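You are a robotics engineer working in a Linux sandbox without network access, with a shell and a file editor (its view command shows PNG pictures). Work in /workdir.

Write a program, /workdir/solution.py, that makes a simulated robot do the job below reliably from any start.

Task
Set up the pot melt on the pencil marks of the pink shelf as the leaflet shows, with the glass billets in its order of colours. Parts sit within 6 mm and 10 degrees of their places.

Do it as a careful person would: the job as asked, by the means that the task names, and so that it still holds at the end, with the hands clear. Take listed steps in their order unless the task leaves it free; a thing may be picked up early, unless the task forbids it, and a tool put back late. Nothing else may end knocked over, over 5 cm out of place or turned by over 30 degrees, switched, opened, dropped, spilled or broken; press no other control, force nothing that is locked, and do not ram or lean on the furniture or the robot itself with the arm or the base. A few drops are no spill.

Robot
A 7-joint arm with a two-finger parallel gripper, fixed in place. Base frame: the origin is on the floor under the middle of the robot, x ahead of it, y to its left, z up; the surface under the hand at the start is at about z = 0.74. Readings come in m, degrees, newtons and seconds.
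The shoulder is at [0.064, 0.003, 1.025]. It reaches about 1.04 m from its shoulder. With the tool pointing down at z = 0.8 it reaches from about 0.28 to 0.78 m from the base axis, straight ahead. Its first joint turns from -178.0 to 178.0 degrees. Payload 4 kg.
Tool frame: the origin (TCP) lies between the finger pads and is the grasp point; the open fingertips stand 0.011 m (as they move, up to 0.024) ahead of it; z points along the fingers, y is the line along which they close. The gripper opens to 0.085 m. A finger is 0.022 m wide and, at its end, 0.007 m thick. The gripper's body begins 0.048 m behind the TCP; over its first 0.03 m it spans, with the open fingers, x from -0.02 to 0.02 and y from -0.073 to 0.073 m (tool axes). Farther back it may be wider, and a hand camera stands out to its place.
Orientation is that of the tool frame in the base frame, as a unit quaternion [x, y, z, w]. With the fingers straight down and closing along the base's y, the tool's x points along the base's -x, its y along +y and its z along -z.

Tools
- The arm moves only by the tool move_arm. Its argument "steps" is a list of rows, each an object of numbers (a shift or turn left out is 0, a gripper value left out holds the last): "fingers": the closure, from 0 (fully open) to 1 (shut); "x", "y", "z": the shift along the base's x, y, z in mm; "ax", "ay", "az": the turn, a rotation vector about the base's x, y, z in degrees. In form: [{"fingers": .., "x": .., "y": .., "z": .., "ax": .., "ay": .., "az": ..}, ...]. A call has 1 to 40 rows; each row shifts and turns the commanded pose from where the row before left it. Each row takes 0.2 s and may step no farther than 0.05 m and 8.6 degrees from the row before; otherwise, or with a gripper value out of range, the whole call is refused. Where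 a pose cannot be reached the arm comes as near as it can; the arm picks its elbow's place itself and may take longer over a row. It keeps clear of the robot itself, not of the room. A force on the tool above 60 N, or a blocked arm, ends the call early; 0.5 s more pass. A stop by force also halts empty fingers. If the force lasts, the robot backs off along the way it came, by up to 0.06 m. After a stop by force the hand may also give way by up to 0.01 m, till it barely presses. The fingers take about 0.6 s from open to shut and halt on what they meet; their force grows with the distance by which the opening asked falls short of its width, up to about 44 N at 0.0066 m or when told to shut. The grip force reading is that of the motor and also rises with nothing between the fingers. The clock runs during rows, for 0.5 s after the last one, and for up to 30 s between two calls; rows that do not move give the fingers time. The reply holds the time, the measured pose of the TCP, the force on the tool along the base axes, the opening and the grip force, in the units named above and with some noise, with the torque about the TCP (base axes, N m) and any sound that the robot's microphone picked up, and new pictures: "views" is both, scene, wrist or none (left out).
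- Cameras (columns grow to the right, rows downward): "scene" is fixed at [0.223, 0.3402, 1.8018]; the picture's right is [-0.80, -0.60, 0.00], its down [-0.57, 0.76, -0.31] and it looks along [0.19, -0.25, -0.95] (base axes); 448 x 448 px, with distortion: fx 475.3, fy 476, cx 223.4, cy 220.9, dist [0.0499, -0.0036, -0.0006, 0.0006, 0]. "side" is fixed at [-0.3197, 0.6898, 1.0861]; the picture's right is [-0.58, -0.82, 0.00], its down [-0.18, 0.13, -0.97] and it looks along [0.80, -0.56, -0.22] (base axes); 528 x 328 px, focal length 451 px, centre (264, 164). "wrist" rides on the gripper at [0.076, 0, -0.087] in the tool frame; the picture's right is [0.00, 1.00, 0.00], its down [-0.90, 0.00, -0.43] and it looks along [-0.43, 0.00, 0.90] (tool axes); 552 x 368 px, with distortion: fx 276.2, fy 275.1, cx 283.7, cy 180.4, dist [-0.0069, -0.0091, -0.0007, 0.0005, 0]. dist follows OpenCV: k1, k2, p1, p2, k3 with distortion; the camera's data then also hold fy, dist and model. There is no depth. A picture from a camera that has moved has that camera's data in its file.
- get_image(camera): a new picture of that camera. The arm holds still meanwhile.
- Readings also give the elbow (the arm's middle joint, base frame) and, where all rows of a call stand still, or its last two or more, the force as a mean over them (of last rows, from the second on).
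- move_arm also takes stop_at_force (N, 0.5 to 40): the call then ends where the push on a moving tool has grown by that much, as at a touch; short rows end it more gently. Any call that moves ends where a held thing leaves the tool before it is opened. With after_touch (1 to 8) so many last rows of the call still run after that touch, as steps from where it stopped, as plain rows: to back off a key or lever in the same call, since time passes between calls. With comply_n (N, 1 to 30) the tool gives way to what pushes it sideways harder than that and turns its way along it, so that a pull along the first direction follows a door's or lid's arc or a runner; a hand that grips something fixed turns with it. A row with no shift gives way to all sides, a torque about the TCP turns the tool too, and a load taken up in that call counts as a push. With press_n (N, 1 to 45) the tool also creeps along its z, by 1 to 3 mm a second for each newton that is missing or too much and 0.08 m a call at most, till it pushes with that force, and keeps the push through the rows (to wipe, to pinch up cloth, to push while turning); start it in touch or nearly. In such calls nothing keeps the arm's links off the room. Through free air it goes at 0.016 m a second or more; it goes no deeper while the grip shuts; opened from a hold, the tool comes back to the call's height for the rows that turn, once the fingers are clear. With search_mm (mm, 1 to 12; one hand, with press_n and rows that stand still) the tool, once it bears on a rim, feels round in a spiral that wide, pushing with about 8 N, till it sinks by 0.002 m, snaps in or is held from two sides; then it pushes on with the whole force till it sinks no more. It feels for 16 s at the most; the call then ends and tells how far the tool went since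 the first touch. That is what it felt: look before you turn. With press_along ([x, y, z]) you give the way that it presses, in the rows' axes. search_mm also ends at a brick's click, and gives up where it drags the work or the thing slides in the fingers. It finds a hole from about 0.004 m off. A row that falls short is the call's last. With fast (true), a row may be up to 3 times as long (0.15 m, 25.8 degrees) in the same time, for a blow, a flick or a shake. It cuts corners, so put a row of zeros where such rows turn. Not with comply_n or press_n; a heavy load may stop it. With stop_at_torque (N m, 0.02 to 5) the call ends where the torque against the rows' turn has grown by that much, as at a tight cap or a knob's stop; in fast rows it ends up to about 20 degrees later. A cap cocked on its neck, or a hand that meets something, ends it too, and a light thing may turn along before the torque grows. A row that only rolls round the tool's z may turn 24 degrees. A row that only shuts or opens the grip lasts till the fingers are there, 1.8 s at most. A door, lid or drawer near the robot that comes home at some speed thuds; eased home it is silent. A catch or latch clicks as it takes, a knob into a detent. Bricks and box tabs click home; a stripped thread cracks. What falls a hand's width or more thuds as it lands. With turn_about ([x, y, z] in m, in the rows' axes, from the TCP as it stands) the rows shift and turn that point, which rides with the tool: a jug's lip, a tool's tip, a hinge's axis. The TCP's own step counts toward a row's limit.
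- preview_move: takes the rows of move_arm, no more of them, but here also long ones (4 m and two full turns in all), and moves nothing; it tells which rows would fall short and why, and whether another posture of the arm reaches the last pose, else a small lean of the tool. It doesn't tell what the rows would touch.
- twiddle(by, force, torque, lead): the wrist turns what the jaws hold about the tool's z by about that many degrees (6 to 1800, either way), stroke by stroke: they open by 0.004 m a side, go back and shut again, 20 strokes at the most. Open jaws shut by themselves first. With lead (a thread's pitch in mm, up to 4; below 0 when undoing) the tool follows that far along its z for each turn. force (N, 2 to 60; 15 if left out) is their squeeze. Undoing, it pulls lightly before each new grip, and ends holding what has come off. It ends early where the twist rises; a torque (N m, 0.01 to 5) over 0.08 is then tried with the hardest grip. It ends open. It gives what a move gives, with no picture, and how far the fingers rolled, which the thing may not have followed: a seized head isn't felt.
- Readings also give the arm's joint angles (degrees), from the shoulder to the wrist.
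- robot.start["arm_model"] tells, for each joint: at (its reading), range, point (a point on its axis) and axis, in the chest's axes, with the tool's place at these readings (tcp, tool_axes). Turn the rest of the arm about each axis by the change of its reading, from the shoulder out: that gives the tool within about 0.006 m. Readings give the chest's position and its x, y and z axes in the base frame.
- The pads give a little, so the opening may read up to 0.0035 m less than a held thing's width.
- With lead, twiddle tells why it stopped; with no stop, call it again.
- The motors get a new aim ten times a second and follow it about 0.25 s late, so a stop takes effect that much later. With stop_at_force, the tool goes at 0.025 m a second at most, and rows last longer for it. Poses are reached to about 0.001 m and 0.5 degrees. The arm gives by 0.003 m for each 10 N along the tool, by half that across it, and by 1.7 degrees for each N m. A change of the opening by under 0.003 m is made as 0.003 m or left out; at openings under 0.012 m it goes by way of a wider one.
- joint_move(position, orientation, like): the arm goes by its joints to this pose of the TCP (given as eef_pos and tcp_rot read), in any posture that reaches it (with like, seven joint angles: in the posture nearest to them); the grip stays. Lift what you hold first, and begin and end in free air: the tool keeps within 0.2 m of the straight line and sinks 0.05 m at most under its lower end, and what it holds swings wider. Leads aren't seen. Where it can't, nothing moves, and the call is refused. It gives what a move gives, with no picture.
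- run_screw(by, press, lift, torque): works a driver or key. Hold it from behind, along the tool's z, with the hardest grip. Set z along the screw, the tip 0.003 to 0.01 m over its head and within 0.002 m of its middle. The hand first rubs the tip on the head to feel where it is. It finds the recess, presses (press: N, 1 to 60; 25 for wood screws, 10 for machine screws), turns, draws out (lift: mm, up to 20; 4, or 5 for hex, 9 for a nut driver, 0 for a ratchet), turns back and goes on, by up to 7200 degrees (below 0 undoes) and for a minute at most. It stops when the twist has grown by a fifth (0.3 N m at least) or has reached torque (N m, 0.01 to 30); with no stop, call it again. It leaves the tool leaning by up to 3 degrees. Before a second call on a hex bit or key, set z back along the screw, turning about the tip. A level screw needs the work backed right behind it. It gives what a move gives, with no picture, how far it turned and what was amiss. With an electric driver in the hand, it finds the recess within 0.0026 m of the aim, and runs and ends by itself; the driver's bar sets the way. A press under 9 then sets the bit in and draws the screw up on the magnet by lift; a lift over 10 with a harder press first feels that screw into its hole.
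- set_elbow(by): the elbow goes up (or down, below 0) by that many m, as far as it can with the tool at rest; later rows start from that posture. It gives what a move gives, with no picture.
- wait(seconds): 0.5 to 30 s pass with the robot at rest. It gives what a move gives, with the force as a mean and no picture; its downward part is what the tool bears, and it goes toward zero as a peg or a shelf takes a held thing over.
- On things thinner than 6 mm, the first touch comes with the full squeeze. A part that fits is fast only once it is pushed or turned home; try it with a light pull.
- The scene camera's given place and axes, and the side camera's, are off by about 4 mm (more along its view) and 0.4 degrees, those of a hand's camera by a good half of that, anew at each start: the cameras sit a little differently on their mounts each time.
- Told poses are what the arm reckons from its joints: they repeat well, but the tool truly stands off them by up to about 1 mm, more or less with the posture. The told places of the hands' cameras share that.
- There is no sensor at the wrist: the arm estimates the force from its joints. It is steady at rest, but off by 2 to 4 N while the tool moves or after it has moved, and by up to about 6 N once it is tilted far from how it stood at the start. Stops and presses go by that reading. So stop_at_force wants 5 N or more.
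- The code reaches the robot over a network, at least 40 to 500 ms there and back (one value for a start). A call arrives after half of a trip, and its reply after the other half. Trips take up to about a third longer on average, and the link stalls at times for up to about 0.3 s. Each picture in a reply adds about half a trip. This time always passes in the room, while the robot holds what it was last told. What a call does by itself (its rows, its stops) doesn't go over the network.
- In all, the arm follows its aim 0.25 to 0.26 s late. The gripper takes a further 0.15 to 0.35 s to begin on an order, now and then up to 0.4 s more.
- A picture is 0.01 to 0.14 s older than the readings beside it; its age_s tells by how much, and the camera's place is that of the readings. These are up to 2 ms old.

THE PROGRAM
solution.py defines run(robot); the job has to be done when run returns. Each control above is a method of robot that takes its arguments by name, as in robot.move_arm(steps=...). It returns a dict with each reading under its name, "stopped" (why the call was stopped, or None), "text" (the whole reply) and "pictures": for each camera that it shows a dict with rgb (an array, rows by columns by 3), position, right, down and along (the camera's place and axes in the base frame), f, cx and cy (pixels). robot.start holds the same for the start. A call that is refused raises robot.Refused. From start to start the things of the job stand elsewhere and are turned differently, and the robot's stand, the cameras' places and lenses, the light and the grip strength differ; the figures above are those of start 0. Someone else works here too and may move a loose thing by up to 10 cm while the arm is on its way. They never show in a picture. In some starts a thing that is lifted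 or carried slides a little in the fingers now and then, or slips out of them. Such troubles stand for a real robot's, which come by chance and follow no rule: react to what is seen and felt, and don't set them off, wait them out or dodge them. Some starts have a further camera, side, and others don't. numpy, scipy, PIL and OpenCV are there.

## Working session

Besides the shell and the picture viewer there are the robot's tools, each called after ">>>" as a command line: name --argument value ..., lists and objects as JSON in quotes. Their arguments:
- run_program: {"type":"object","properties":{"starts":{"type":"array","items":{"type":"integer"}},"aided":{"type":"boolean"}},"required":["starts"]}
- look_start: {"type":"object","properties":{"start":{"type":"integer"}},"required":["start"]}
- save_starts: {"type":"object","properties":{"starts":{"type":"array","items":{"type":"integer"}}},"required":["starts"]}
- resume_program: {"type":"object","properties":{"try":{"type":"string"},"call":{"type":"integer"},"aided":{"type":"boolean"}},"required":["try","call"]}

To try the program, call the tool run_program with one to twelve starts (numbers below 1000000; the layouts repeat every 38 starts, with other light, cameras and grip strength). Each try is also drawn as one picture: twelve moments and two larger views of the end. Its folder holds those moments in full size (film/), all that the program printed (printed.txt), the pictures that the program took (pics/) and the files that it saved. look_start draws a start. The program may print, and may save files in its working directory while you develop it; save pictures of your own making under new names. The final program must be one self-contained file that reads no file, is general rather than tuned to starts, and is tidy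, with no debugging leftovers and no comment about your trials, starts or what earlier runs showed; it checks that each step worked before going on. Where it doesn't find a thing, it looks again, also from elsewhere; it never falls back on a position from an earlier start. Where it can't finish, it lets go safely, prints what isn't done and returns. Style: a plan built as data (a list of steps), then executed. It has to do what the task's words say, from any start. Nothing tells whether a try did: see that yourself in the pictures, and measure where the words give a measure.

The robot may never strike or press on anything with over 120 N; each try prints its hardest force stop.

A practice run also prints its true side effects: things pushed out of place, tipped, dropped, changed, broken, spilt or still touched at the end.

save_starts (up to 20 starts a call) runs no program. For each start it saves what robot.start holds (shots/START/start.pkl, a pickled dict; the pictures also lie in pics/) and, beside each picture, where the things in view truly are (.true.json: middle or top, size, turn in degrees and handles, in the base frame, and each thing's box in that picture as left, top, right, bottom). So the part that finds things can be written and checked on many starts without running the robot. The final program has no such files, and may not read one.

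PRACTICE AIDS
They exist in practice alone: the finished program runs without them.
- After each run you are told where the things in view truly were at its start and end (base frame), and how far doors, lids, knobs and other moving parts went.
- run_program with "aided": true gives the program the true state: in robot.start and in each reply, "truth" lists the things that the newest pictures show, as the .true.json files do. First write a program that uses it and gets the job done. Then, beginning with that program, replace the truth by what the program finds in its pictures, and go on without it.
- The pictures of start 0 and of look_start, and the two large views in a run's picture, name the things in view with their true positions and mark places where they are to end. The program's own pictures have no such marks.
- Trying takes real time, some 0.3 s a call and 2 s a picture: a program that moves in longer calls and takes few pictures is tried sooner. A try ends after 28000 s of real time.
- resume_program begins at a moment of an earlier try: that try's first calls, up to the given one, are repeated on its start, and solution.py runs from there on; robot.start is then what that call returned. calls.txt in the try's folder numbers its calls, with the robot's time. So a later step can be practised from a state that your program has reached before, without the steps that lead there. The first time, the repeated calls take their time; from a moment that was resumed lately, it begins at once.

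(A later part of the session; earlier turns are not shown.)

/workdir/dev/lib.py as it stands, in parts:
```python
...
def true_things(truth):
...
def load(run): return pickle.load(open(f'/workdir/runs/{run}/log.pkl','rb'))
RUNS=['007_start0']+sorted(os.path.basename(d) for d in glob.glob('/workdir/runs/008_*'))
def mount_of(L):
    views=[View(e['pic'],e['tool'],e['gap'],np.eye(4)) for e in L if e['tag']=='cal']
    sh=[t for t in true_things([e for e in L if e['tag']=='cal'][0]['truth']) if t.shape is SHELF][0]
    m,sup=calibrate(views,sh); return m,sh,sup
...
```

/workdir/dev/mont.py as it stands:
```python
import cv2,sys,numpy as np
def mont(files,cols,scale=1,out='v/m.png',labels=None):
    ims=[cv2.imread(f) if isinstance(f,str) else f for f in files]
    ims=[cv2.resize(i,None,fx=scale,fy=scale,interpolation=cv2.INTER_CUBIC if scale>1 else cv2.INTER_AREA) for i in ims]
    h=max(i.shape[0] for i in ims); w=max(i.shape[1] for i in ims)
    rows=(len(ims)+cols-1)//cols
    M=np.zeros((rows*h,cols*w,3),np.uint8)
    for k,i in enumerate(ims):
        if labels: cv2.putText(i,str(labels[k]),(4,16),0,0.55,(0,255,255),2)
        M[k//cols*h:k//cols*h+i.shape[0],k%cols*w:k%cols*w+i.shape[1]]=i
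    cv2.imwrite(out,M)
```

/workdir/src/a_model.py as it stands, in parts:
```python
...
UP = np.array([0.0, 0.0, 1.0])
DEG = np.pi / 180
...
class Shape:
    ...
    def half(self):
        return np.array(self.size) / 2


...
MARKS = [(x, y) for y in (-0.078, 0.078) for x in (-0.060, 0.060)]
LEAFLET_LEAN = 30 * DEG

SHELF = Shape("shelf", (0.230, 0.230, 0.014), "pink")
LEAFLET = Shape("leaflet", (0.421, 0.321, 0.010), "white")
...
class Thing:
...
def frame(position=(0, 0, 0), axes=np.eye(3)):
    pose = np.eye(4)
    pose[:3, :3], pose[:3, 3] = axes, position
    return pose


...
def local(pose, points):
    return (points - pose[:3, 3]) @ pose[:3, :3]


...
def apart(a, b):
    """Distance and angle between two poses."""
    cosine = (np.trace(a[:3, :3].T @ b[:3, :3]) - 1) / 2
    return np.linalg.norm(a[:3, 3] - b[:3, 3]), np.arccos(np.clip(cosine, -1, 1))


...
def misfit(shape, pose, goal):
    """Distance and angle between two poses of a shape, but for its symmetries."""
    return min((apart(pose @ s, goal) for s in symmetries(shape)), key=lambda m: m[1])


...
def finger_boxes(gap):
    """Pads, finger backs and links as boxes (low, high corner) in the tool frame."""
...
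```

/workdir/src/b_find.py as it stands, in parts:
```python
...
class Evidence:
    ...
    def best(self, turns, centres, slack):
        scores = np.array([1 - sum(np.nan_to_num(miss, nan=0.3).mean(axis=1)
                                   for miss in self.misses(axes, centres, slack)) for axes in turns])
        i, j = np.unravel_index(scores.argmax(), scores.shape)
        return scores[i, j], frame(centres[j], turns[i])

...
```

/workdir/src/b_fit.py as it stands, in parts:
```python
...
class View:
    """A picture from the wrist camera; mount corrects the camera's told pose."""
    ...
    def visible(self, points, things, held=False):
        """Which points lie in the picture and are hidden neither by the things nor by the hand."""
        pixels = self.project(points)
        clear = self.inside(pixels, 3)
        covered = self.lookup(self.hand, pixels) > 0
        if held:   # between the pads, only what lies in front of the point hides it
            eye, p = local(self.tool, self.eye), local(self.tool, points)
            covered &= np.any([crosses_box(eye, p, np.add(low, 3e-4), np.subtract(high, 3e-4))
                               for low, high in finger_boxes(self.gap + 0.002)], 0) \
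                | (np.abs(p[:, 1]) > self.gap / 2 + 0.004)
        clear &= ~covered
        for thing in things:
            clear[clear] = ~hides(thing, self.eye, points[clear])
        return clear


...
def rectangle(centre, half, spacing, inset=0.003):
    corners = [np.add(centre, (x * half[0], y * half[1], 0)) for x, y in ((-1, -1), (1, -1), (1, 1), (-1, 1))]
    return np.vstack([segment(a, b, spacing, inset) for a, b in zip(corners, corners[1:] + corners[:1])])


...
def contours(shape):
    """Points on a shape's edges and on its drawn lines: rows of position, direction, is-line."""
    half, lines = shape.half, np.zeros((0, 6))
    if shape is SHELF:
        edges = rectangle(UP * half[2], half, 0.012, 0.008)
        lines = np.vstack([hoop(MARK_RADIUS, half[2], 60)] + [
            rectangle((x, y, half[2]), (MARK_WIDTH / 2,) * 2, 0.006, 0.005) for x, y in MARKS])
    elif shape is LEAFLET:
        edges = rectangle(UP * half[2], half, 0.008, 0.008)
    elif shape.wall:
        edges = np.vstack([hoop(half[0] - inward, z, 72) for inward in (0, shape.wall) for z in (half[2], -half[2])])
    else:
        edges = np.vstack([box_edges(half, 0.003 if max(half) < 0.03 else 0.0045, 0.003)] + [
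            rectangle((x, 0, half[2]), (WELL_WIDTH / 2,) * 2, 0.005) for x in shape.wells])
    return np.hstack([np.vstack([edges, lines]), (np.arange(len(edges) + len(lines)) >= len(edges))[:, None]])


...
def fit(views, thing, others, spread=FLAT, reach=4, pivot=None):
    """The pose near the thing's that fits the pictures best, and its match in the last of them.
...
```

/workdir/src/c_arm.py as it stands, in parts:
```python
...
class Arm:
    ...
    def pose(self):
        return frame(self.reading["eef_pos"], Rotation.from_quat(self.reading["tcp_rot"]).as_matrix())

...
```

View /workdir/v/a.png

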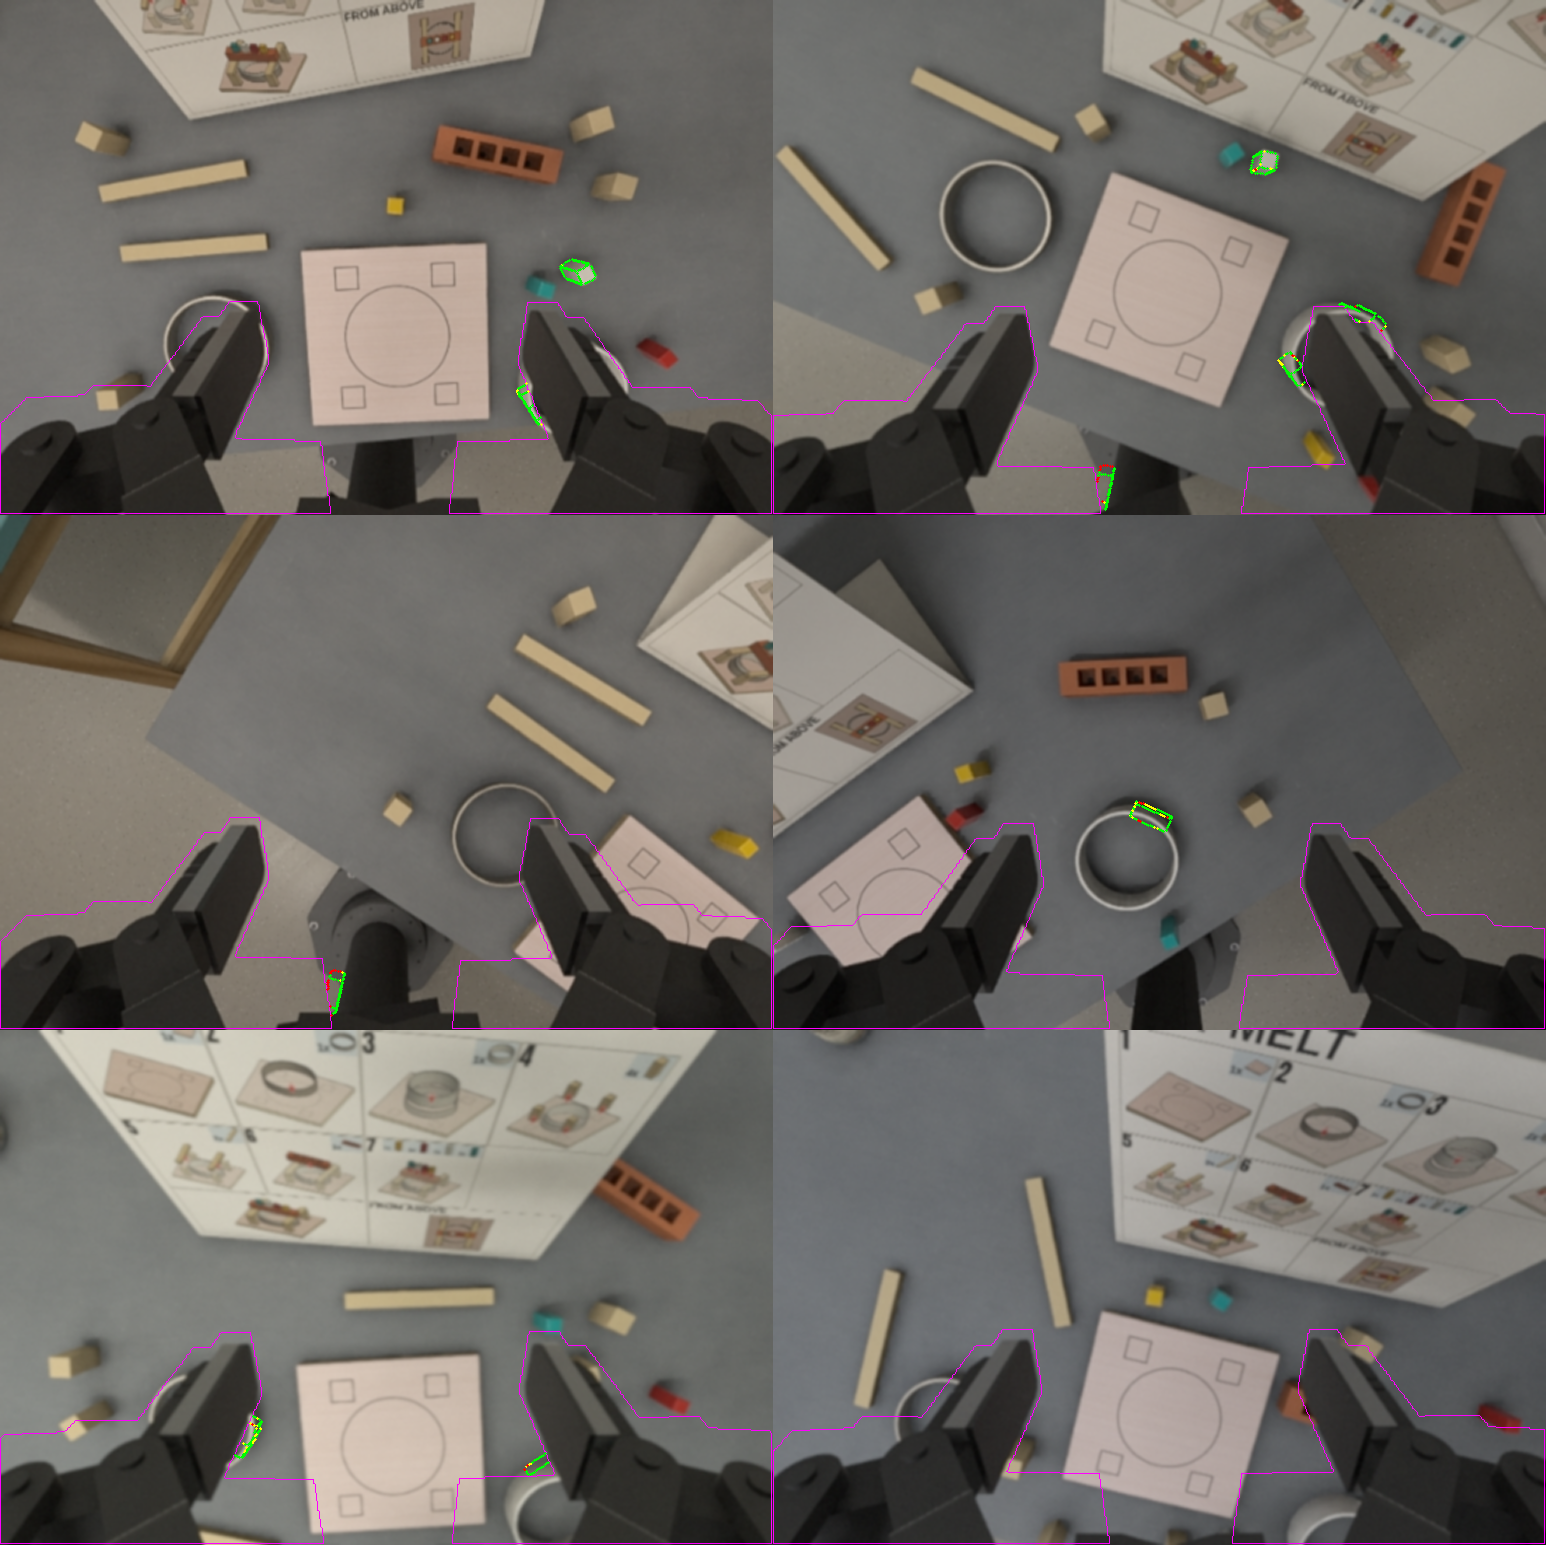

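View /workdir/v/b.png

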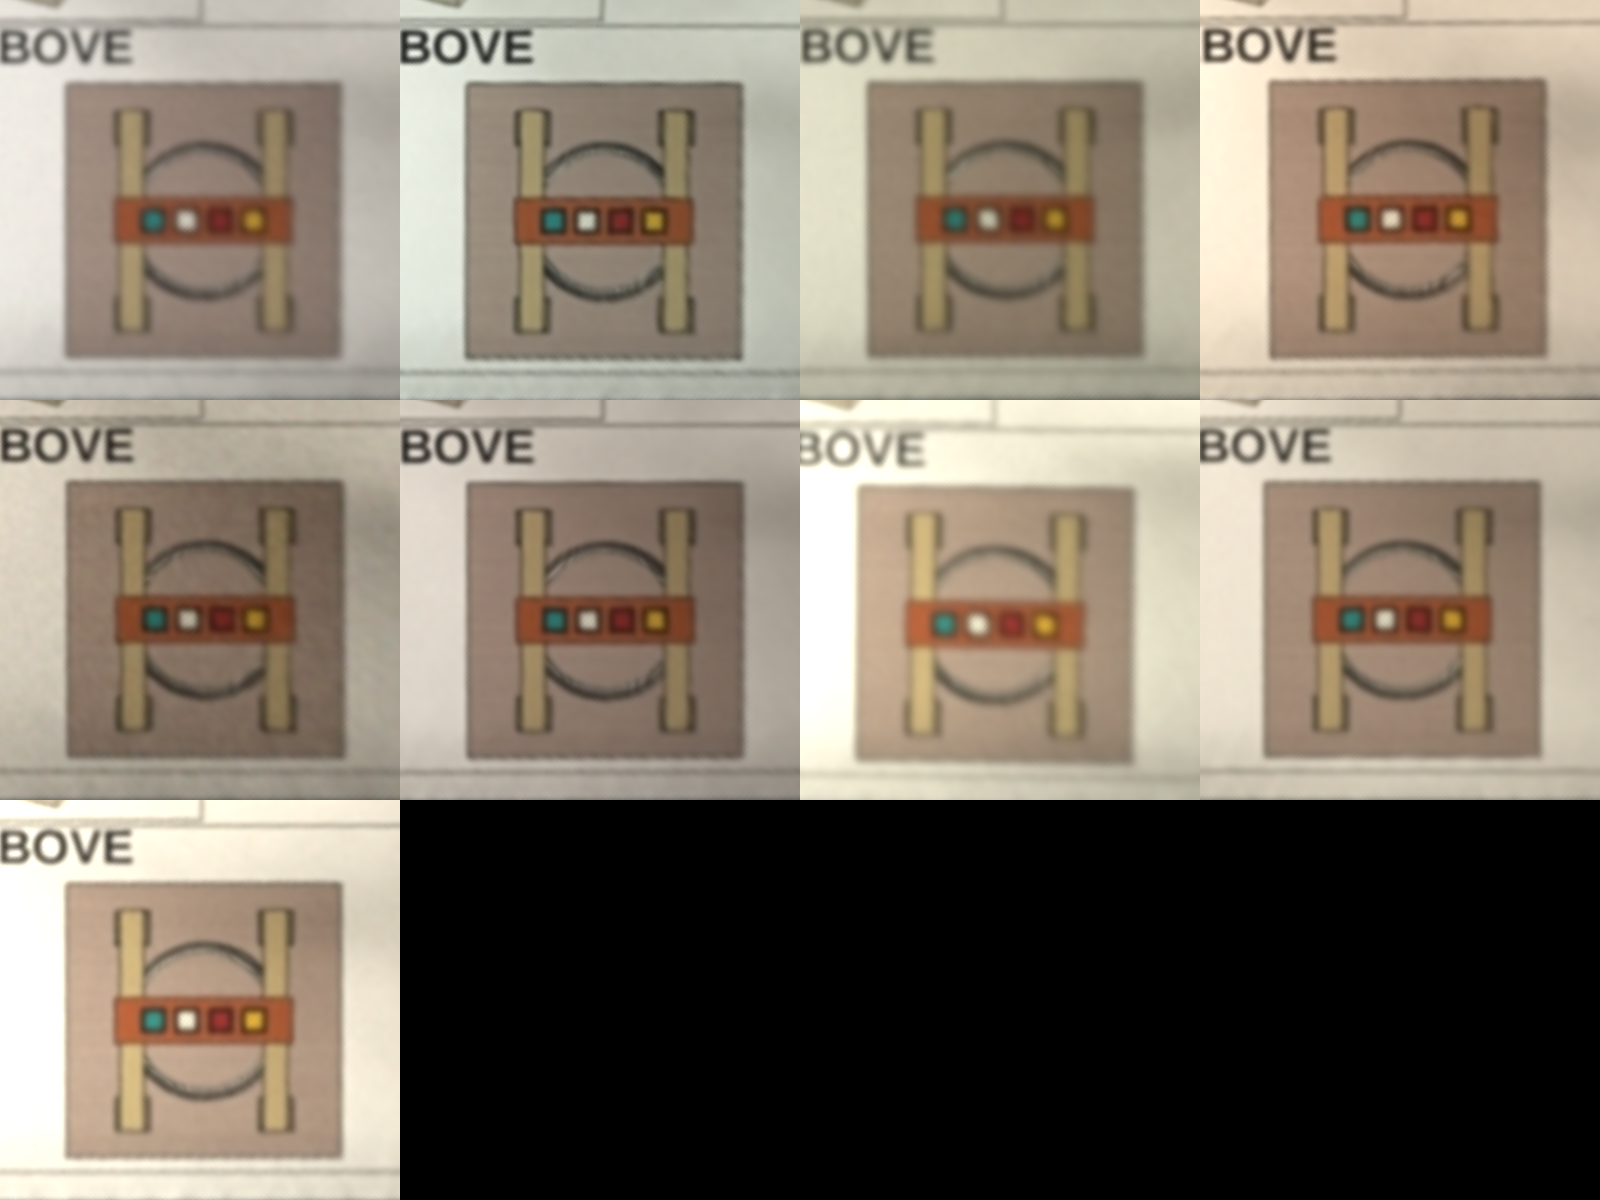

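```bash
cd /workdir && python - <<'EOF'
p='src/a_model.py'; s=open(p).read()
s=s.replace("LEAFLET_LEAN = 30 * DEG\n","LEAFLET_LEAN = 30 * DEG\nPLAN_VIEW, PLAN_SCALE = (0.101, -0.115, 0.005), 0.3   # the leaflet's picture \"from above\"\n")
open(p,'w').write(s)
p='src/b_fit.py'; s=open(p).read()
s=s.replace('''        edges = rectangle(UP * half[2], half, 0.008, 0.008)
    elif shape.wall''','''        edges = np.vstack([rectangle(UP * half[2], half, 0.008, 0.008),
                           rectangle(PLAN_VIEW, SHELF.half * PLAN_SCALE, 0.004)])
    elif shape.wall''')
open(p,'w').write(s)
EOF
cd dev && cat > t10.py <<'EOF'
from lib import *
from collections import defaultdict
S=defaultdict(list); H=defaultdict(list)
GRIP=np.array([0.002,0.0007,0.006,0.04,0.1,0.04])
for run in RUNS[int(sys.argv[1])::2]:
    L=load(run); m,sh,_=mount_of(L); hold=None
    for n,e in enumerate(L):
        if e['camera']!='wrist': continue
        tag=e['tag'].split()[0]
        if tag in('survey','survey2','cal','leaflet'): continue
        v=View(e['pic'],e['tool'],e['gap'],m); T=true_things(e['truth'])
        name=e['tag'][len(tag)+1:]
        held=None
        if tag in('shut','hover','low'):
            held=min([t for t in T if t.shape.name==name],key=lambda t:np.linalg.norm(t.pose[:3,3]-e['tool'][:3,3]))
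        if tag=='shut': hold=np.linalg.inv(e['tool'])@held.pose; continue
        if held:
            t0=time.time(); best=None
            for dz in (0,0.004,0.008,0.012):
                p,mm=fit([v],Thing(held.shape,e['tool']@frame((0,0,dz))@hold),[],GRIP,5,e['tool'])
                if best is None or mm.support>best[1].support+0.03: best=(p,mm)
            p,mm=best; err=local(e['tool'],p[:3,3])-local(e['tool'],held.pose[:3,3]); slide=local(e['tool'],held.pose[:3,3])-hold[:3,3]
            tilt=np.arccos(min(abs(p[2,2]),1))/DEG
            H[held.shape.name.split()[-1]].append((run[9:],tag,mm.support,mm.share,*(err*1000),slide[2]*1000,tilt,held.tilt))
            held.pose=p
        for t in T:
            if t is held or t.tilt>2: continue
            o=[x for x in T if x is not t]
            p,mm=fit([v],t,o)
            placed=np.linalg.norm(t.pose[:2,3]-sh.pose[:2,3])<0.11 and t.shape is not SHELF
            if mm.share>0.3: S[t.shape.name.split()[-1]+(' placed' if placed else '')].append((mm.support,mm.share,apart(p,t.pose)[0]*1000,misfit(t.shape,p,t.pose)[1]/DEG,tag==('after') and name==t.shape.name))
pickle.dump((dict(S),dict(H)),open(f'o{sys.argv[1]}.pkl','wb'))
EOF
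export OMP_NUM_THREADS=1; time (python t10.py 0 & python t10.py 1; wait); cat > t11.py <<'EOF'
from lib import *
A=[pickle.load(open(f'o{i}.pkl','rb')) for i in (0,1)]
for k in sorted(A[0][0]):
    x=np.array(A[0][0][k]+A[1][0].get(k,[]),float)
    for lo,hi in ((0.3,0.6),(0.6,1.1)):
        y=x[(x[:,1]>=lo)&(x[:,1]<hi)]
        if len(y): print(k.ljust(16),lo,len(y),'sup',np.percentile(y[:,0],[0,2,10,50]),'err',np.percentile(y[:,2],[50,90,98,100]),'ang',np.percentile(y[:,3],[50,98,100]))
for k in A[0][1]:
    r=A[0][1][k]+A[1][1][k]; x=np.array([a[2:] for a in r],float)
    print('HELD',k,len(x),'sup',np.percentile(x[:,0],[0,10,50]),'share',np.percentile(x[:,1],[0,50]),'mean',x[:,2:5].mean(0),'sd',x[:,2:5].std(0),'max',abs(x[:,2:5]).max(0),'tilt',np.percentile(abs(x[:,6]-x[:,7]),[50,90,100]))
    for a in r:
        if abs(a[7])>2.5 or max(abs(np.array(a[4:7])))>2.5 or a[2]<0.6: print('      ',a[:2],np.array(a[2:],float))
EOF
python t11.py
```

```text
bar              0.3 50 sup [0.43 0.58 0.68 0.86] err [0.97 2.08 3.21 3.31] ang [0.26 2.16 2.2 ]
bar              0.6 77 sup [0.53 0.57 0.72 0.97] err [0.98 1.98 2.38 2.93] ang [0.19 0.7  0.83]
bar placed       0.3 85 sup [0.55 0.6  0.69 0.85] err [0.78 2.06 2.51 2.62] ang [0.33 1.09 1.4 ]
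bar placed       0.6 233 sup [0.67 0.7  0.74 0.86] err [0.71 1.65 1.95 2.12] ang [0.18 0.71 0.95]
billet           0.3 92 sup [0.48 0.62 0.87 0.96] err [1.81 3.17 4.2  4.25] ang [ 1.05  8.19 13.61]
billet           0.6 407 sup [0.59 0.74 0.8  0.89] err [1.13 2.28 2.99 4.09] ang [0.81 5.01 7.9 ]
billet placed    0.3 80 sup [0.71 0.74 0.8  0.91] err [0.84 1.62 2.34 2.71] ang [1.09 5.91 7.48]
billet placed    0.6 107 sup [0.68 0.74 0.84 0.96] err [0.88 1.34 1.52 2.01] ang [0.9  3.33 4.15]
crucible         0.3 15 sup [0.71 0.72 0.73 0.81] err [1.2  1.66 2.24 2.46] ang [0.19 0.71 0.76]
crucible         0.6 37 sup [0.59 0.6  0.66 0.73] err [0.99 1.51 1.76 1.84] ang [0.11 0.74 0.78]
crucible placed  0.3 49 sup [0.72 0.74 0.77 0.84] err [0.82 1.25 2.1  2.75] ang [0.21 0.96 1.84]
crucible placed  0.6 87 sup [0.65 0.67 0.7  0.82] err [0.67 1.17 1.33 1.49] ang [0.17 0.7  0.77]
leaflet          0.3 41 sup [0.83 0.86 0.97 1.  ] err [1.84 3.39 3.52 3.57] ang [0.08 0.47 0.56]
liner            0.3 5 sup [0.9  0.9  0.91 0.94] err [1.21 1.87 2.06 2.1 ] ang [0. 0. 0.]
liner            0.6 20 sup [0.56 0.58 0.73 0.85] err [0.71 1.35 1.45 1.48] ang [0. 0. 0.]
liner placed     0.3 184 sup [0.59 0.68 0.73 0.84] err [0.81 1.79 2.08 2.78] ang [0. 0. 0.]
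liner placed     0.6 121 sup [0.59 0.65 0.77 0.85] err [0.81 1.44 1.7  1.82] ang [0. 0. 0.]
prop             0.3 21 sup [0.66 0.67 0.74 0.89] err [0.82 2.07 2.26 2.37] ang [1.26 6.96 8.6 ]
prop             0.6 119 sup [0.68 0.71 0.77 0.9 ] err [0.76 1.7  2.15 2.37] ang [0.64 2.12 8.61]
prop placed      0.3 431 sup [0.45 0.56 0.71 0.88] err [ 1.45  3.35  6.19 20.26] ang [ 1.74  8.57 18.15]
prop placed      0.6 440 sup [0.49 0.6  0.71 0.85] err [ 1.07  2.53  5.   12.18] ang [ 1.2   7.07 16.16]
ring             0.6 18 sup [0.63 0.65 0.7  0.86] err [0.54 1.29 1.48 1.5 ] ang [0. 0. 0.]
ring placed      0.3 61 sup [0.59 0.63 0.8  0.89] err [0.73 1.51 2.6  3.  ] ang [0. 0. 0.]
ring placed      0.6 19 sup [0.8  0.81 0.85 0.91] err [0.64 1.13 1.57 1.65] ang [0. 0. 0.]
shelf            0.3 249 sup [0.78 0.81 0.87 0.95] err [0.71 1.28 1.71 2.15] ang [0.27 0.52 0.6 ]
shelf            0.6 8 sup [0.97 0.97 0.98 0.99] err [0.73 0.96 1.21 1.27] ang [0.21 0.36 0.37]
HELD ring 18 sup [0.56 0.7  0.89] share [0.47 0.51] mean [-0.01 -0.16 -0.48] sd [0.52 0.6  0.6 ] max [1.06 1.37 2.26] tilt [0.34 1.01 2.02]
       ('14', 'hover') [ 0.89  0.52 -0.16  0.09 -0.26  8.89  4.28  4.  ]
       ('14', 'low') [ 0.87  0.5   0.15 -0.09 -0.63  6.8   0.19  0.  ]
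       ('5', 'hover') [ 0.56  0.5   1.06  0.59 -0.27  0.37  2.    0.  ]
       ('3', 'hover') [ 0.93  0.55 -0.72 -0.24  0.06  7.56  0.76  1.  ]
       ('3', 'low') [ 0.87  0.55 -0.28  0.1  -0.74  8.24  1.5   2.  ]
HELD liner 18 sup [0.83 0.85 0.9 ] share [0.56 0.66] mean [ 0.18 -0.19 -0.98] sd [0.52 0.54 0.36] max [1.12 1.2  1.72] tilt [0.31 0.5  0.53]
HELD prop 72 sup [0.7  0.74 0.84] share [0.93 1.  ] mean [-0.75 -0.11  0.87] sd [1.23 0.58 1.54] max [2.87 1.86 4.47] tilt [0.95 2.92 7.38]
       ('0', 'hover') [ 0.96  1.   -1.44  0.45  2.8  -0.7   1.9   0.  ]
       ('0', 'low') [ 0.86  1.   -2.28 -0.58  2.74 -0.11  1.61  0.  ]
       ('14', 'hover') [ 0.82  1.   -2.56 -0.19  2.49 -0.    1.35  1.  ]
       ('14', 'hover') [ 0.92  1.   -1.86 -0.48  2.05  3.2   0.42  0.  ]
       ('14', 'low') [ 0.9   1.   -2.14  0.07  2.23  3.2   0.38  0.  ]
       ('23', 'hover') [ 0.77  1.   -2.87  0.06  4.47  0.66  4.84  0.  ]
       ('23', 'hover') [ 0.9   1.   -2.39 -0.53  2.8   0.11  0.78  1.  ]
       ('23', 'hover') [ 0.84  1.   -2.76 -0.45  1.58  0.2   0.12  0.  ]
       ('23', 'hover') [ 0.7   1.   -1.16 -0.29  4.06  0.7   7.38  0.  ]
       ('10', 'hover') [ 0.96  1.   -2.69  0.36  1.32  0.12  0.63  0.  ]
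       ('21', 'low') [ 0.78  1.   -0.93  0.23  2.93  0.2   1.47  0.  ]
       ('3', 'hover') [ 0.81  1.   -2.37  0.25  2.95 -0.    0.68  0.  ]
       ('3', 'low') [ 0.81  1.   -0.57  0.44  3.25  1.6   2.36  0.  ]
HELD bar 36 sup [0.76 0.83 0.9 ] share [0.82 0.93] mean [-0.55 -0.25  1.88] sd [0.84 0.62 1.13] max [2.54 1.63 4.27] tilt [1.26 1.85 2.15]
       ('14', 'hover') [ 0.86  0.96 -1.87 -0.26  3.22  1.7   1.51  0.  ]
       ('2', 'hover') [ 0.92  0.95 -2.54  0.71  3.54 -0.11  1.77  1.  ]
       ('5', 'hover') [ 0.95  0.88 -0.66 -1.44  3.69  0.71  6.51  5.  ]
       ('5', 'low') [ 0.93  0.88 -0.99 -1.63  2.7   0.75  6.81  5.  ]
       ('21', 'hover') [ 0.93  0.86  0.23 -0.6   4.27  0.29  1.1   0.  ]
       ('21', 'low') [ 0.91  0.85 -0.07 -0.35  2.95  0.44  1.45  0.  ]
       ('3', 'hover') [ 0.9   0.87 -0.21 -0.2   4.06 -0.2   0.62  0.  ]
       ('3', 'low') [ 0.89  0.87 -0.39  0.69  2.88  0.32  0.94  0.  ]
HELD crucible 18 sup [0.51 0.63 0.67] share [0.81 0.94] mean [-0.26  0.27  0.39] sd [0.66 0.48 0.5 ] max [1.25 1.01 1.55] tilt [0.87 2.35 5.19]
       ('23', 'low') [ 0.51  1.   -0.17  0.31  0.06  0.65  7.19  2.  ]
       ('3', 'hover') [ 0.65  0.94  0.68  0.64 -0.32  5.12  1.57  0.  ]
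       ('3', 'low') [ 0.64  0.94  0.29 -0.14  0.61  5.9   0.45  0.  ]
HELD billet 72 sup [0.72 0.84 0.91] share [0.98 1.  ] mean [-0.67  0.11  1.86] sd [1.66 0.54 2.34] max [ 3.68  2.24 11.33] tilt [0.99 3.39 8.87]
       ('0', 'hover') [ 0.94  1.   -2.53 -0.19  4.11  0.1   0.39  0.  ]
       ('0', 'hover') [ 0.96  1.   -2.56  0.25  4.11  0.4   1.43  1.  ]
       ('0', 'low') [ 0.91  1.   -2.05 -0.4   3.48  0.2   1.19  1.  ]
       ('0', 'hover') [ 0.85  1.   -1.36  0.05  2.57 -0.52  1.22  0.  ]
       ('0', 'hover') [ 0.92  1.   -1.74  0.45  3.19 -0.1   0.65  0.  ]
       ('14', 'hover') [ 0.97  1.   -2.57 -0.58  4.05 -0.43  0.91  1.  ]
       ('14', 'low') [ 0.9   1.   -0.49 -0.19  3.24 -0.25  3.88  0.  ]
       ('14', 'hover') [ 0.99  1.   -1.42 -0.33  3.97  0.    0.5   0.  ]
       ('14', 'low') [ 0.95  1.   -1.33 -0.39  3.52 -0.4   0.55  0.  ]
       ('14', 'hover') [ 0.84  1.    0.54  0.1  -3.76  4.61  1.08  1.  ]
       ('14', 'low') [ 0.91  1.    0.37  0.82 -1.56  3.85  1.7   1.  ]
       ('14', 'low') [ 0.92  1.    0.89  0.19  2.67 -0.2   5.65  1.  ]
       ('2', 'hover') [ 0.97  1.   -1.8   0.08  3.1   0.21  0.89  0.  ]
       ('2', 'low') [ 0.96  1.    3.68  0.21 -1.27 -0.6   2.51  0.  ]
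       ('2', 'hover') [ 0.92  1.   -1.73  0.34  3.3  -0.5   1.03  0.  ]
       ('2', 'low') [ 0.83  1.   -1.53  0.97 11.33  0.1   1.92  0.  ]
       ('23', 'hover') [ 0.98  1.   -2.56 -0.65  3.57  0.49  0.69  1.  ]
       ('23', 'low') [ 0.89  1.   -2.22 -0.5   3.54  0.21  0.65  1.  ]
       ('23', 'hover') [ 0.93  1.   -3.06 -0.43  3.89  0.5   0.94  0.  ]
       ('23', 'low') [ 0.87  1.   -1.46  0.47  2.72 -0.2   4.1   0.  ]
       ('23', 'hover') [ 0.85  1.   -3.47  0.28  4.6   0.19  2.22  2.  ]
       ('5', 'low') [ 0.81  1.    2.89 -0.87 -1.09 -0.55  2.49  0.  ]
       ('5', 'hover') [ 0.94  1.    2.51 -0.09 -2.56 -0.8   1.79  1.  ]
       ('5', 'low') [ 0.92  1.    3.45 -0.09 -1.01 -0.7   3.79  0.  ]
       ('5', 'low') [0.93 1.   1.09 0.43 2.62 0.   4.19 0.  ]
       ('10', 'hover') [ 0.99  1.   -1.94  0.55  2.9   0.1   0.84  1.  ]
       ('10', 'low') [ 0.97  1.   -1.37  0.1   2.6   0.1   0.94  1.  ]
       ('10', 'hover') [ 0.86  1.   -1.18  0.35  3.9  -0.61  2.54  1.  ]
       ('10', 'hover') [ 0.91  1.   -1.86 -0.25  2.74  0.5   0.1   1.  ]
       ('10', 'low') [ 0.84  1.   -2.48 -0.47  2.79  0.2   0.57  0.  ]
       ('10', 'hover') [ 0.96  1.   -2.88 -0.11  4.   -0.4   0.31  0.  ]
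       ('10', 'low') [ 0.95  1.   -0.19 -0.32  3.39  0.2   8.87  0.  ]
       ('17', 'hover') [ 0.98  1.   -2.76 -0.33  3.52 -0.3   0.29  1.  ]
       ('17', 'low') [ 0.9   1.   -1.95 -0.45  3.29 -0.    0.34  1.  ]
       ('17', 'hover') [ 0.97  1.   -1.77 -0.79  3.92 -0.51  0.81  1.  ]
       ('17', 'low') [ 0.86  1.    2.71 -0.21 -1.79 -0.31  4.08  1.  ]
       ('21', 'hover') [ 0.97  1.   -1.72 -0.05  3.37 -0.21  1.03  1.  ]
       ('21', 'low') [ 0.9   1.   -2.16 -0.05  3.15 -0.21  1.65  1.  ]
       ('21', 'hover') [ 0.97  1.   -2.67  0.19  2.79  0.6   1.44  0.  ]
       ('21', 'low') [ 0.92  1.   -1.8  -0.3   3.23 -0.3   1.56  0.  ]
       ('21', 'hover') [ 0.94  1.   -1.66 -0.25  3.03 -0.69  0.7   0.  ]
       ('21', 'low') [ 0.97  1.   -0.34  0.    3.24 -0.4   6.16  0.  ]
       ('3', 'hover') [ 0.81  1.   -1.5  -0.2   3.77 -0.3   2.08  1.  ]
       ('3', 'low') [ 0.84  1.    2.76  0.04 -0.97 -0.3   1.85  0.  ]
       ('3', 'hover') [ 0.98  1.   -2.09  0.38  3.85 -0.3   0.96  0.  ]
       ('3', 'low') [ 0.97  1.   -1.82  0.66  2.9   0.3   1.04  0.  ]
       ('3', 'hover') [ 0.92  1.   -0.11  0.99  3.55 -0.25  2.32  0.  ]
real	0m31.303s
user	0m55.877s
sys	0m0.541s
```

```bash
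cd /workdir && python - <<'EOF'
p='src/b_fit.py'; s=open(p).read()
s=s.replace('''np.add(low, 3e-4), np.subtract(high, 3e-4))
                               for low, high in finger_boxes(self.gap + 0.002)], 0) \\''','''np.subtract(low, 0.0015), np.add(high, 0.0015))
                               for low, high in finger_boxes(self.gap)], 0) \\''')
open(p,'w').write(s)
EOF
cd dev; sed -i 's/^GRIP=.*/GRIP=np.array([0.0004,0.0004,0.004,0.02,0.02,0.02])/; s/^        for t in T:$/        for t in []:/' t10.py; sed -i 's/^for k in sorted(A\[0\]\[0\]):/for k in []:/' t11.py
export OMP_NUM_THREADS=1; (python t10.py 0 & python t10.py 1; wait); python t11.py
```

```text
HELD ring 18 sup [0.68 0.75 0.91] share [0.41 0.44] mean [-0.05 -0.31 -0.5 ] sd [0.46 0.51 0.56] max [0.95 1.18 1.91] tilt [0.35 0.57 1.98]
       ('14', 'hover') [ 0.9   0.45 -0.15 -0.09 -0.44  8.89  4.29  4.  ]
       ('14', 'low') [ 0.89  0.43  0.16 -0.26 -0.89  6.8   0.23  0.  ]
       ('3', 'hover') [ 0.97  0.47 -0.75 -0.35  0.27  7.56  0.67  1.  ]
       ('3', 'low') [ 0.89  0.47 -0.29 -0.02 -0.49  8.24  1.35  2.  ]
HELD liner 18 sup [0.85 0.87 0.94] share [0.51 0.6 ] mean [ 0.16 -0.22 -0.92] sd [0.51 0.53 0.3 ] max [1.05 1.24 1.39] tilt [0.29 0.49 0.51]
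HELD prop 72 sup [0.62 0.71 0.83] share [0.5 0.6] mean [-0.37 -0.11  0.23] sd [0.77 0.56 0.98] max [2.37 1.85 3.52] tilt [1.02 1.88 3.23]
       ('14', 'hover') [ 0.88  0.56 -1.02 -0.33  0.59  3.2   0.76  0.  ]
       ('14', 'low') [ 0.85  0.56 -1.35  0.05  0.69  3.2   0.33  0.  ]
       ('23', 'hover') [ 0.71  0.56 -2.37 -0.22  3.52  0.2   3.23  0.  ]
HELD bar 36 sup [0.77 0.87 0.93] share [0.64 0.77] mean [-0.21 -0.26  1.46] sd [0.44 0.63 0.97] max [1.08 1.66 4.32] tilt [1.07 1.7  2.25]
       ('2', 'hover') [ 0.95  0.78 -0.85  0.65  2.65 -0.11  1.82  1.  ]
       ('5', 'hover') [ 0.97  0.74 -0.75 -1.52  4.32  0.71  6.96  5.  ]
       ('5', 'low') [ 0.92  0.74 -0.85 -1.66  2.56  0.75  7.25  5.  ]
       ('21', 'hover') [ 0.95  0.67  0.08 -0.58  3.62  0.29  0.85  0.  ]
       ('3', 'hover') [ 0.92  0.7  -0.21 -0.16  3.18 -0.2   0.38  0.  ]
       ('3', 'low') [ 0.95  0.69 -0.21  0.72  2.53  0.32  0.49  0.  ]
HELD crucible 18 sup [0.48 0.59 0.63] share [0.69 0.77] mean [-0.18  0.21  0.39] sd [0.66 0.38 0.41] max [1.22 0.79 1.29] tilt [0.79 2.03 3.02]
       ('0', 'hover') [ 0.58  0.76  0.3  -0.43  0.65  0.41  0.62  1.  ]
       ('23', 'hover') [ 0.6   0.93 -0.39  0.    1.29  0.89  4.56  2.  ]
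       ('23', 'low') [ 0.48  0.96  0.56 -0.21 -0.32  0.65  5.02  2.  ]
       ('3', 'hover') [0.61 0.78 0.64 0.78 0.74 5.12 1.02 0.  ]
       ('3', 'low') [ 0.6   0.83  0.3  -0.12  0.55  5.9   0.48  0.  ]
HELD billet 72 sup [0.72 0.8  0.92] share [0.4  0.54] mean [-0.29  0.09  0.76] sd [0.8  0.51 1.38] max [2.3  1.38 3.82] tilt [0.85 1.69 2.44]
       ('0', 'hover') [ 1.    0.56 -1.56  0.29  2.6   0.4   1.86  1.  ]
       ('0', 'hover') [ 0.96  0.61 -1.49 -0.06  2.79 -0.52  1.41  0.  ]
       ('14', 'hover') [ 0.81  0.45  0.59  0.07 -3.82  4.61  0.98  1.  ]
       ('14', 'low') [ 1.    0.51  0.51  0.79 -1.75  3.85  1.62  1.  ]
       ('5', 'low') [ 0.99  0.58  0.4   0.42  2.92 -0.41  1.74  0.  ]
       ('3', 'hover') [ 0.95  0.55 -0.74 -0.14  2.7  -0.3   1.6   1.  ]
```

```bash
cd /workdir/dev && cat > t12.py <<'EOF'
from lib import *
from collections import defaultdict
H=defaultdict(list)
TIGHT=np.array([0.0001,0.0002,0.004,0.004,0.003,0.004]); LOOSE=np.array([0.002,0.0007,0.006,0.04,0.1,0.04])
for run in RUNS:
    L=load(run); m,sh,_=mount_of(L); hold=None
    for n,e in enumerate(L):
        tag=e['tag'].split()[0]
        if tag not in('near','shut','hover'): continue
        v=View(e['pic'],e['tool'],e['gap'],m); T=true_things(e['truth']); name=e['tag'][len(tag)+1:]
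        held=min([t for t in T if t.shape.name==name],key=lambda t:np.linalg.norm(t.pose[:3,3]-e['tool'][:3,3]))
        if held.shape.wall: continue
        if tag=='near': rest=fit([v],held,[t for t in T if t is not held])[0]; continue
        if tag=='shut':
            hold=np.linalg.inv(e['tool'])@rest; th=np.linalg.inv(e['tool'])@held.pose; hold[1,3]=0; continue
        out=[]
        for sp in (TIGHT,LOOSE):
            best=None
            for dz in (0,0.003,0.006,0.009,0.012):
                p,mm=fit([v],Thing(held.shape,e['tool']@frame((0,0,dz))@hold),[],sp,4,e['tool'])
                if best is None or mm.support>best[1].support+0.02: best=(p,mm)
            out+=[best[1].support,*((local(e['tool'],best[0][:3,3])-local(e['tool'],held.pose[:3,3]))*1000)]
        H[name.split()[-1]].append([int(run[9:]),*out,*((local(e['tool'],held.pose[:3,3])-th[:3,3])*1000),np.arcsin(e['tool'][2,0])/DEG,held.tilt])
for k,x in H.items():
    x=np.array(x); print(k,'\n mean',x.mean(0)[1:],'\n sd  ',x.std(0)[1:],'\n max ',abs(x).max(0)[1:],'\n minsup',x[:,1].min(),x[:,5].min())
    print(x[(x[:,11]>2)|(x[:,5]-x[:,1]>0.1)|(abs(x[:,4])>2.5)])
EOF
python t12.py
```

```text
prop 
 mean [ 0.72 -0.39 -0.22  0.48  0.95 -1.9  -0.13  2.03 -0.02  0.06  0.17  0.99  0.25] 
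 sd   [0.14 0.74 0.44 1.59 0.05 0.82 0.53 0.98 0.48 0.61 0.69 8.73 0.43] 
 max  [ 0.96  2.06  1.25  8.64  1.    3.4   1.47  3.44  0.94  1.96  3.2  29.82  1.  ] 
 minsup 0.4175697494471992 0.7960770457594943
[[  0.     0.76  -0.21   0.29   1.5    0.97  -1.52   0.4    2.89   0.31  -0.4   -0.7  -15.11   0.  ]
 [  0.     0.67   0.34  -0.4    0.78   0.94  -1.62  -0.2    2.92  -0.66   0.53  -0.04  -5.03   0.  ]
 [  0.     0.56   0.22  -0.31  -0.35   0.92  -2.05  -0.4    1.97   0.05  -0.34   0.5    0.23   0.  ]
 [  0.     0.72  -0.64  -0.12   1.22   0.87  -2.07   0.17   3.4    0.27  -0.18  -0.3    0.11   0.  ]
 [ 10.     0.81  -0.16  -0.89   0.5    1.    -0.64  -0.89   0.68  -0.79   0.53  -0.5   -0.24   0.  ]
 [ 10.     0.67  -0.27  -0.45  -0.91   0.93  -2.35  -0.59   2.56  -0.43   0.76  -0.2    0.09   0.  ]
 [ 14.     0.67  -0.98  -0.05   0.68   0.96  -2.8    0.03   2.62   0.08  -0.1    0.3    0.06   0.  ]
 [ 14.     0.52  -0.55  -0.12   0.7    0.96  -3.18   0.01   3.25   0.64   0.31  -0.    -0.34   1.  ]
 [ 14.     0.87  -0.87  -0.35   0.85   0.98  -2.04  -0.51   2.31   0.41   0.24   3.2   -0.04   0.  ]
 [ 14.     0.58   0.13  -0.15   0.12   0.91  -1.67  -0.02   2.27  -0.78  -0.06  -0.1    0.36   0.  ]
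 [ 17.     0.59  -0.02   0.19  -1.21   0.99  -2.01  -0.15   1.82   0.47  -0.78   0.7    0.32   1.  ]
 [ 17.     0.86   0.35  -0.22  -0.18   0.98  -1.11  -0.03   1.99   0.09   0.76   0.21   5.19   0.  ]
 [ 17.     0.73  -0.02  -1.25  -1.01   0.99  -1.96  -1.47   2.25  -0.28   1.96  -0.28  20.26   1.  ]
 [ 17.     0.8   -0.95   0.44  -0.27   0.94  -0.95   0.59   0.09  -0.53  -0.35   0.13 -24.97   1.  ]
 [  2.     0.42   0.84  -0.23   8.64   0.96  -2.58   0.54   3.22  -0.53   0.46   0.2    0.23   0.  ]
 [  2.     0.58  -0.28   0.24  -0.89   0.91  -2.87   0.8    2.98   0.41  -0.23   0.4   -0.29   0.  ]
 [  2.     0.75  -0.04  -0.07   0.2    0.98  -0.78   0.24   0.67  -0.11   0.34   0.38   4.87   0.  ]
 [ 21.     0.79  -0.91  -0.39  -0.81   0.99  -2.63  -0.37   2.07   0.03   0.34   0.3    0.     0.  ]
 [ 21.     0.83  -0.54  -0.28   0.36   0.95  -1.88  -0.35   2.15  -0.31  -0.04  -0.4    0.36   0.  ]
 [ 21.     0.84  -0.71  -0.27   0.84   0.96  -1.85  -0.13   2.29  -0.47   0.29  -0.3    0.06   0.  ]
 [ 23.     0.6   -0.7   -0.17  -1.1    0.97  -2.22   0.     0.22   0.47  -0.93   0.66  -5.15   0.  ]
 [ 23.     0.76  -1.31  -0.56   1.7    0.97  -2.85  -0.52   3.44  -0.73   0.14   0.11  -0.23   1.  ]
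 [ 23.     0.53  -1.26  -0.98   0.21   0.91  -3.4   -0.67   2.68   0.52  -0.23   0.2    0.23   0.  ]
 [ 23.     0.64  -1.61  -0.69  -0.41   0.8   -3.27  -0.82   3.1   -0.56  -0.13   0.7   -0.23   0.  ]
 [  3.     0.58   0.27  -0.1    0.56   0.97  -1.97   0.5    2.69   0.3    0.13  -0.7    0.06   0.  ]
 [  3.     0.5   -0.08   0.23   0.58   0.97  -2.33   0.31   2.87  -0.07  -0.38  -0.     0.15   0.  ]
 [  3.     0.65  -0.7   -0.52   0.63   0.89  -1.93  -0.12   1.83   0.75   0.56   1.7    0.3    0.  ]
 [  3.     0.83   0.78   0.45  -0.23   0.96   0.44   0.64  -0.16  -0.25  -0.62   0.47   9.97   1.  ]
 [  5.     0.56   1.26  -0.09  -0.77   0.93  -1.96  -0.48   2.18  -0.04   0.65   0.4   -0.11   0.  ]
 [  5.     0.63   1.01  -1.1   -0.25   0.95  -1.19  -1.2    2.04  -0.18   0.05  -0.59  -0.36   1.  ]]
bar 
 mean [ 0.87 -0.22 -0.23  1.14  0.93 -0.7  -0.3   1.89  0.02 -0.02  0.22 -0.33  0.5 ] 
 sd   [ 0.07  0.59  0.51  1.6   0.06  0.88  0.58  1.37  0.54  0.58  0.48 12.98  1.17] 
 max  [ 0.97  1.81  1.08  3.8   0.98  2.6   1.49  3.96  1.58  1.42  1.7  25.13  5.  ] 
 minsup 0.7080415993548236 0.7481476862485631
[[ 10.     0.88  -0.66  -0.46   1.23   0.98  -0.58  -0.5    1.72   0.01   1.3    0.4    0.08   0.  ]
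 [ 14.     0.79  -0.3    0.17   0.18   0.92  -2.02  -0.26   3.19  -0.09  -0.63   1.7   -0.13   0.  ]
 [ 17.     0.91   0.51   0.45   2.68   0.96  -1.     0.35   2.03  -1.04  -0.32   0.29  -0.08   0.  ]
 [  2.     0.9   -0.69   0.64   3.59   0.96  -2.6    0.7    3.41   0.34  -0.52  -0.11  -0.26   1.  ]
 [  2.     0.81   0.49   0.03   1.96   0.94  -0.05   0.3    1.98  -0.12   0.36   0.05 -15.12   1.  ]
 [ 21.     0.96  -0.16  -0.44   3.8    0.95  -0.09  -0.6    3.88  -0.07  -0.18   0.29  19.92   0.  ]
 [  3.     0.86  -0.52  -0.22   3.35   0.91  -0.24  -0.07   3.39   0.37  -0.03  -0.2   15.2    0.  ]]
crucible 
 mean [ 0.6  -0.16  0.16  0.34  0.68 -0.41  0.2   0.32 -0.24  0.21  0.86  1.06  0.78] 
 sd   [0.07 1.1  0.31 0.45 0.05 0.77 0.51 0.59 0.72 0.52 1.53 6.08 1.03] 
 max  [ 0.75  1.76  0.71  1.23  0.79  1.28  1.16  1.57  1.33  1.2   5.12 14.97  3.  ] 
 minsup 0.5140320346396237 0.6312618457603599
[[ 3.    0.51  1.69  0.7  -0.13  0.63  0.52  1.16  0.28 -1.08 -0.22  5.12  5.02  0.  ]
 [ 5.    0.52  1.76  0.06  0.34  0.72  0.95  0.06  0.44 -1.33 -0.48  0.1  -0.02  0.  ]]
billet 
 mean [ 0.8  -0.06 -0.    0.9   0.96 -0.81 -0.01  1.62 -0.12 -0.07  0.01  1.14  0.56] 
 sd   [0.12 0.95 0.42 1.43 0.04 1.33 0.45 1.83 0.71 0.64 0.87 7.98 0.55] 
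 max  [ 0.99  1.77  1.07  3.88  1.    2.86  1.21  4.69  1.94  1.64  4.61 35.11  2.  ] 
 minsup 0.4782101960979438 0.8307888083148777
[[  0.     0.74  -0.28  -0.28   0.     0.9   -1.75  -0.32   2.71   0.58   0.12   0.1    0.16   0.  ]
 [  0.     0.72   0.83   0.21   0.37   1.    -1.69   0.33   2.73   0.49  -0.33   0.4   -0.24   1.  ]
 [  0.     0.83  -1.04  -0.07   0.43   0.98  -1.31  -0.16   2.45   0.66  -0.37  -0.52 -14.7    0.  ]
 [  0.     0.83  -0.97   0.41   2.6    0.99  -1.08   0.42   2.15   0.47  -0.83  -0.1    0.     0.  ]
 [ 10.     0.79  -0.16   0.5    0.96   0.98  -1.17   0.62   1.74  -0.1   -0.08   0.1   -0.07   1.  ]
 [ 10.     0.7    1.06   0.15  -1.31   0.86   0.45   0.03  -1.34  -0.93   0.02   0.5    0.11   1.  ]
 [ 10.     0.81  -0.71  -0.03   1.35   1.    -2.07  -0.04   2.76   0.47   0.78  -0.4   -0.34   0.  ]
 [ 14.     0.94  -1.72  -0.49   2.64   0.96  -2.61  -0.51   4.09   0.79   0.52  -0.43   5.19   1.  ]
 [ 14.     0.99  -1.3   -0.34   3.88   1.    -1.3   -0.37   3.76  -0.23  -0.39   0.     0.04   0.  ]
 [ 14.     0.7    0.32   0.29  -3.29   0.92  -0.92   0.27  -0.71  -1.01   0.03   4.61  19.77   1.  ]
 [ 14.     0.81  -0.43  -0.22   2.21   0.96   1.28  -0.3   -4.08  -0.45  -0.03   0.6    0.06   0.  ]
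 [ 17.     0.77   0.85   0.73  -0.96   1.    -0.54   0.7    0.24  -0.69  -0.39  -0.2   -0.11   1.  ]
 [ 17.     0.62   1.29  -0.61   0.44   0.95  -1.    -0.71   2.75  -0.47   1.38  -0.51   0.05   1.  ]
 [  2.     0.76  -1.14   0.28   2.98   0.99  -2.22   0.68   3.98   0.31   0.27  -0.5    0.11   0.  ]
 [  2.     0.71   0.73  -0.27   0.79   0.91   0.04  -0.09   1.06  -0.77   0.65  -0.56   5.34   1.  ]
 [ 21.     0.78   0.36   0.25   0.91   1.    -1.16   0.14   2.48  -0.33  -0.    -0.21  -0.16   1.  ]
 [ 21.     0.8    0.49   0.24  -0.44   0.99  -1.65   0.13   1.28   0.05  -0.53   0.6   -0.43   0.  ]
 [ 21.     0.89  -1.55  -0.21   3.14   1.    -0.82  -0.26  -0.58  -0.33  -0.    -0.69   0.04   0.  ]
 [ 23.     0.88  -1.06  -0.58   1.42   1.    -2.54  -0.6    3.51  -0.74   1.31   0.49   0.46   1.  ]
 [ 23.     0.79  -1.21  -0.15  -1.37   0.96  -2.86  -0.36   3.62  -0.78   0.06   0.5   -0.08   0.  ]
 [ 23.     0.78   1.13  -0.49  -0.38   0.93   2.18  -0.58  -1.03   0.15  -0.09  -0.2    0.24   0.  ]
 [ 23.     0.48   0.4    0.21   0.26   0.83  -2.24  -0.14   2.85   0.74  -1.64   0.19   0.     2.  ]
 [  3.     0.52   1.2   -0.44   0.95   0.97  -0.97  -0.06   3.01   0.12   1.16  -0.3    0.1    1.  ]
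 [  3.     0.89  -0.88   0.13   2.54   0.99  -2.84   0.28   4.69  -0.79   0.23  -0.3    0.     0.  ]
 [  3.     0.61   1.15  -0.07   0.68   0.93   1.84   0.07   0.81  -1.8    0.21  -0.39   0.02   0.  ]
 [  3.     0.76   0.73   0.81   1.27   0.95  -0.3    0.86   1.97   0.53  -0.9   -0.25   5.02   0.  ]
 [  5.     0.8    1.21  -0.05   0.65   1.    -0.41  -0.21   2.    -0.71  -1.06   0.09  -0.06   0.  ]
 [  5.     0.77   1.11  -0.23   1.16   0.94   2.43  -0.19   0.7   -0.57  -0.56  -0.8    0.21   1.  ]
 [  5.     0.84   0.47   0.53   1.76   0.99   0.24   0.53   1.48  -0.52  -0.75   0.    -0.17   1.  ]]
```

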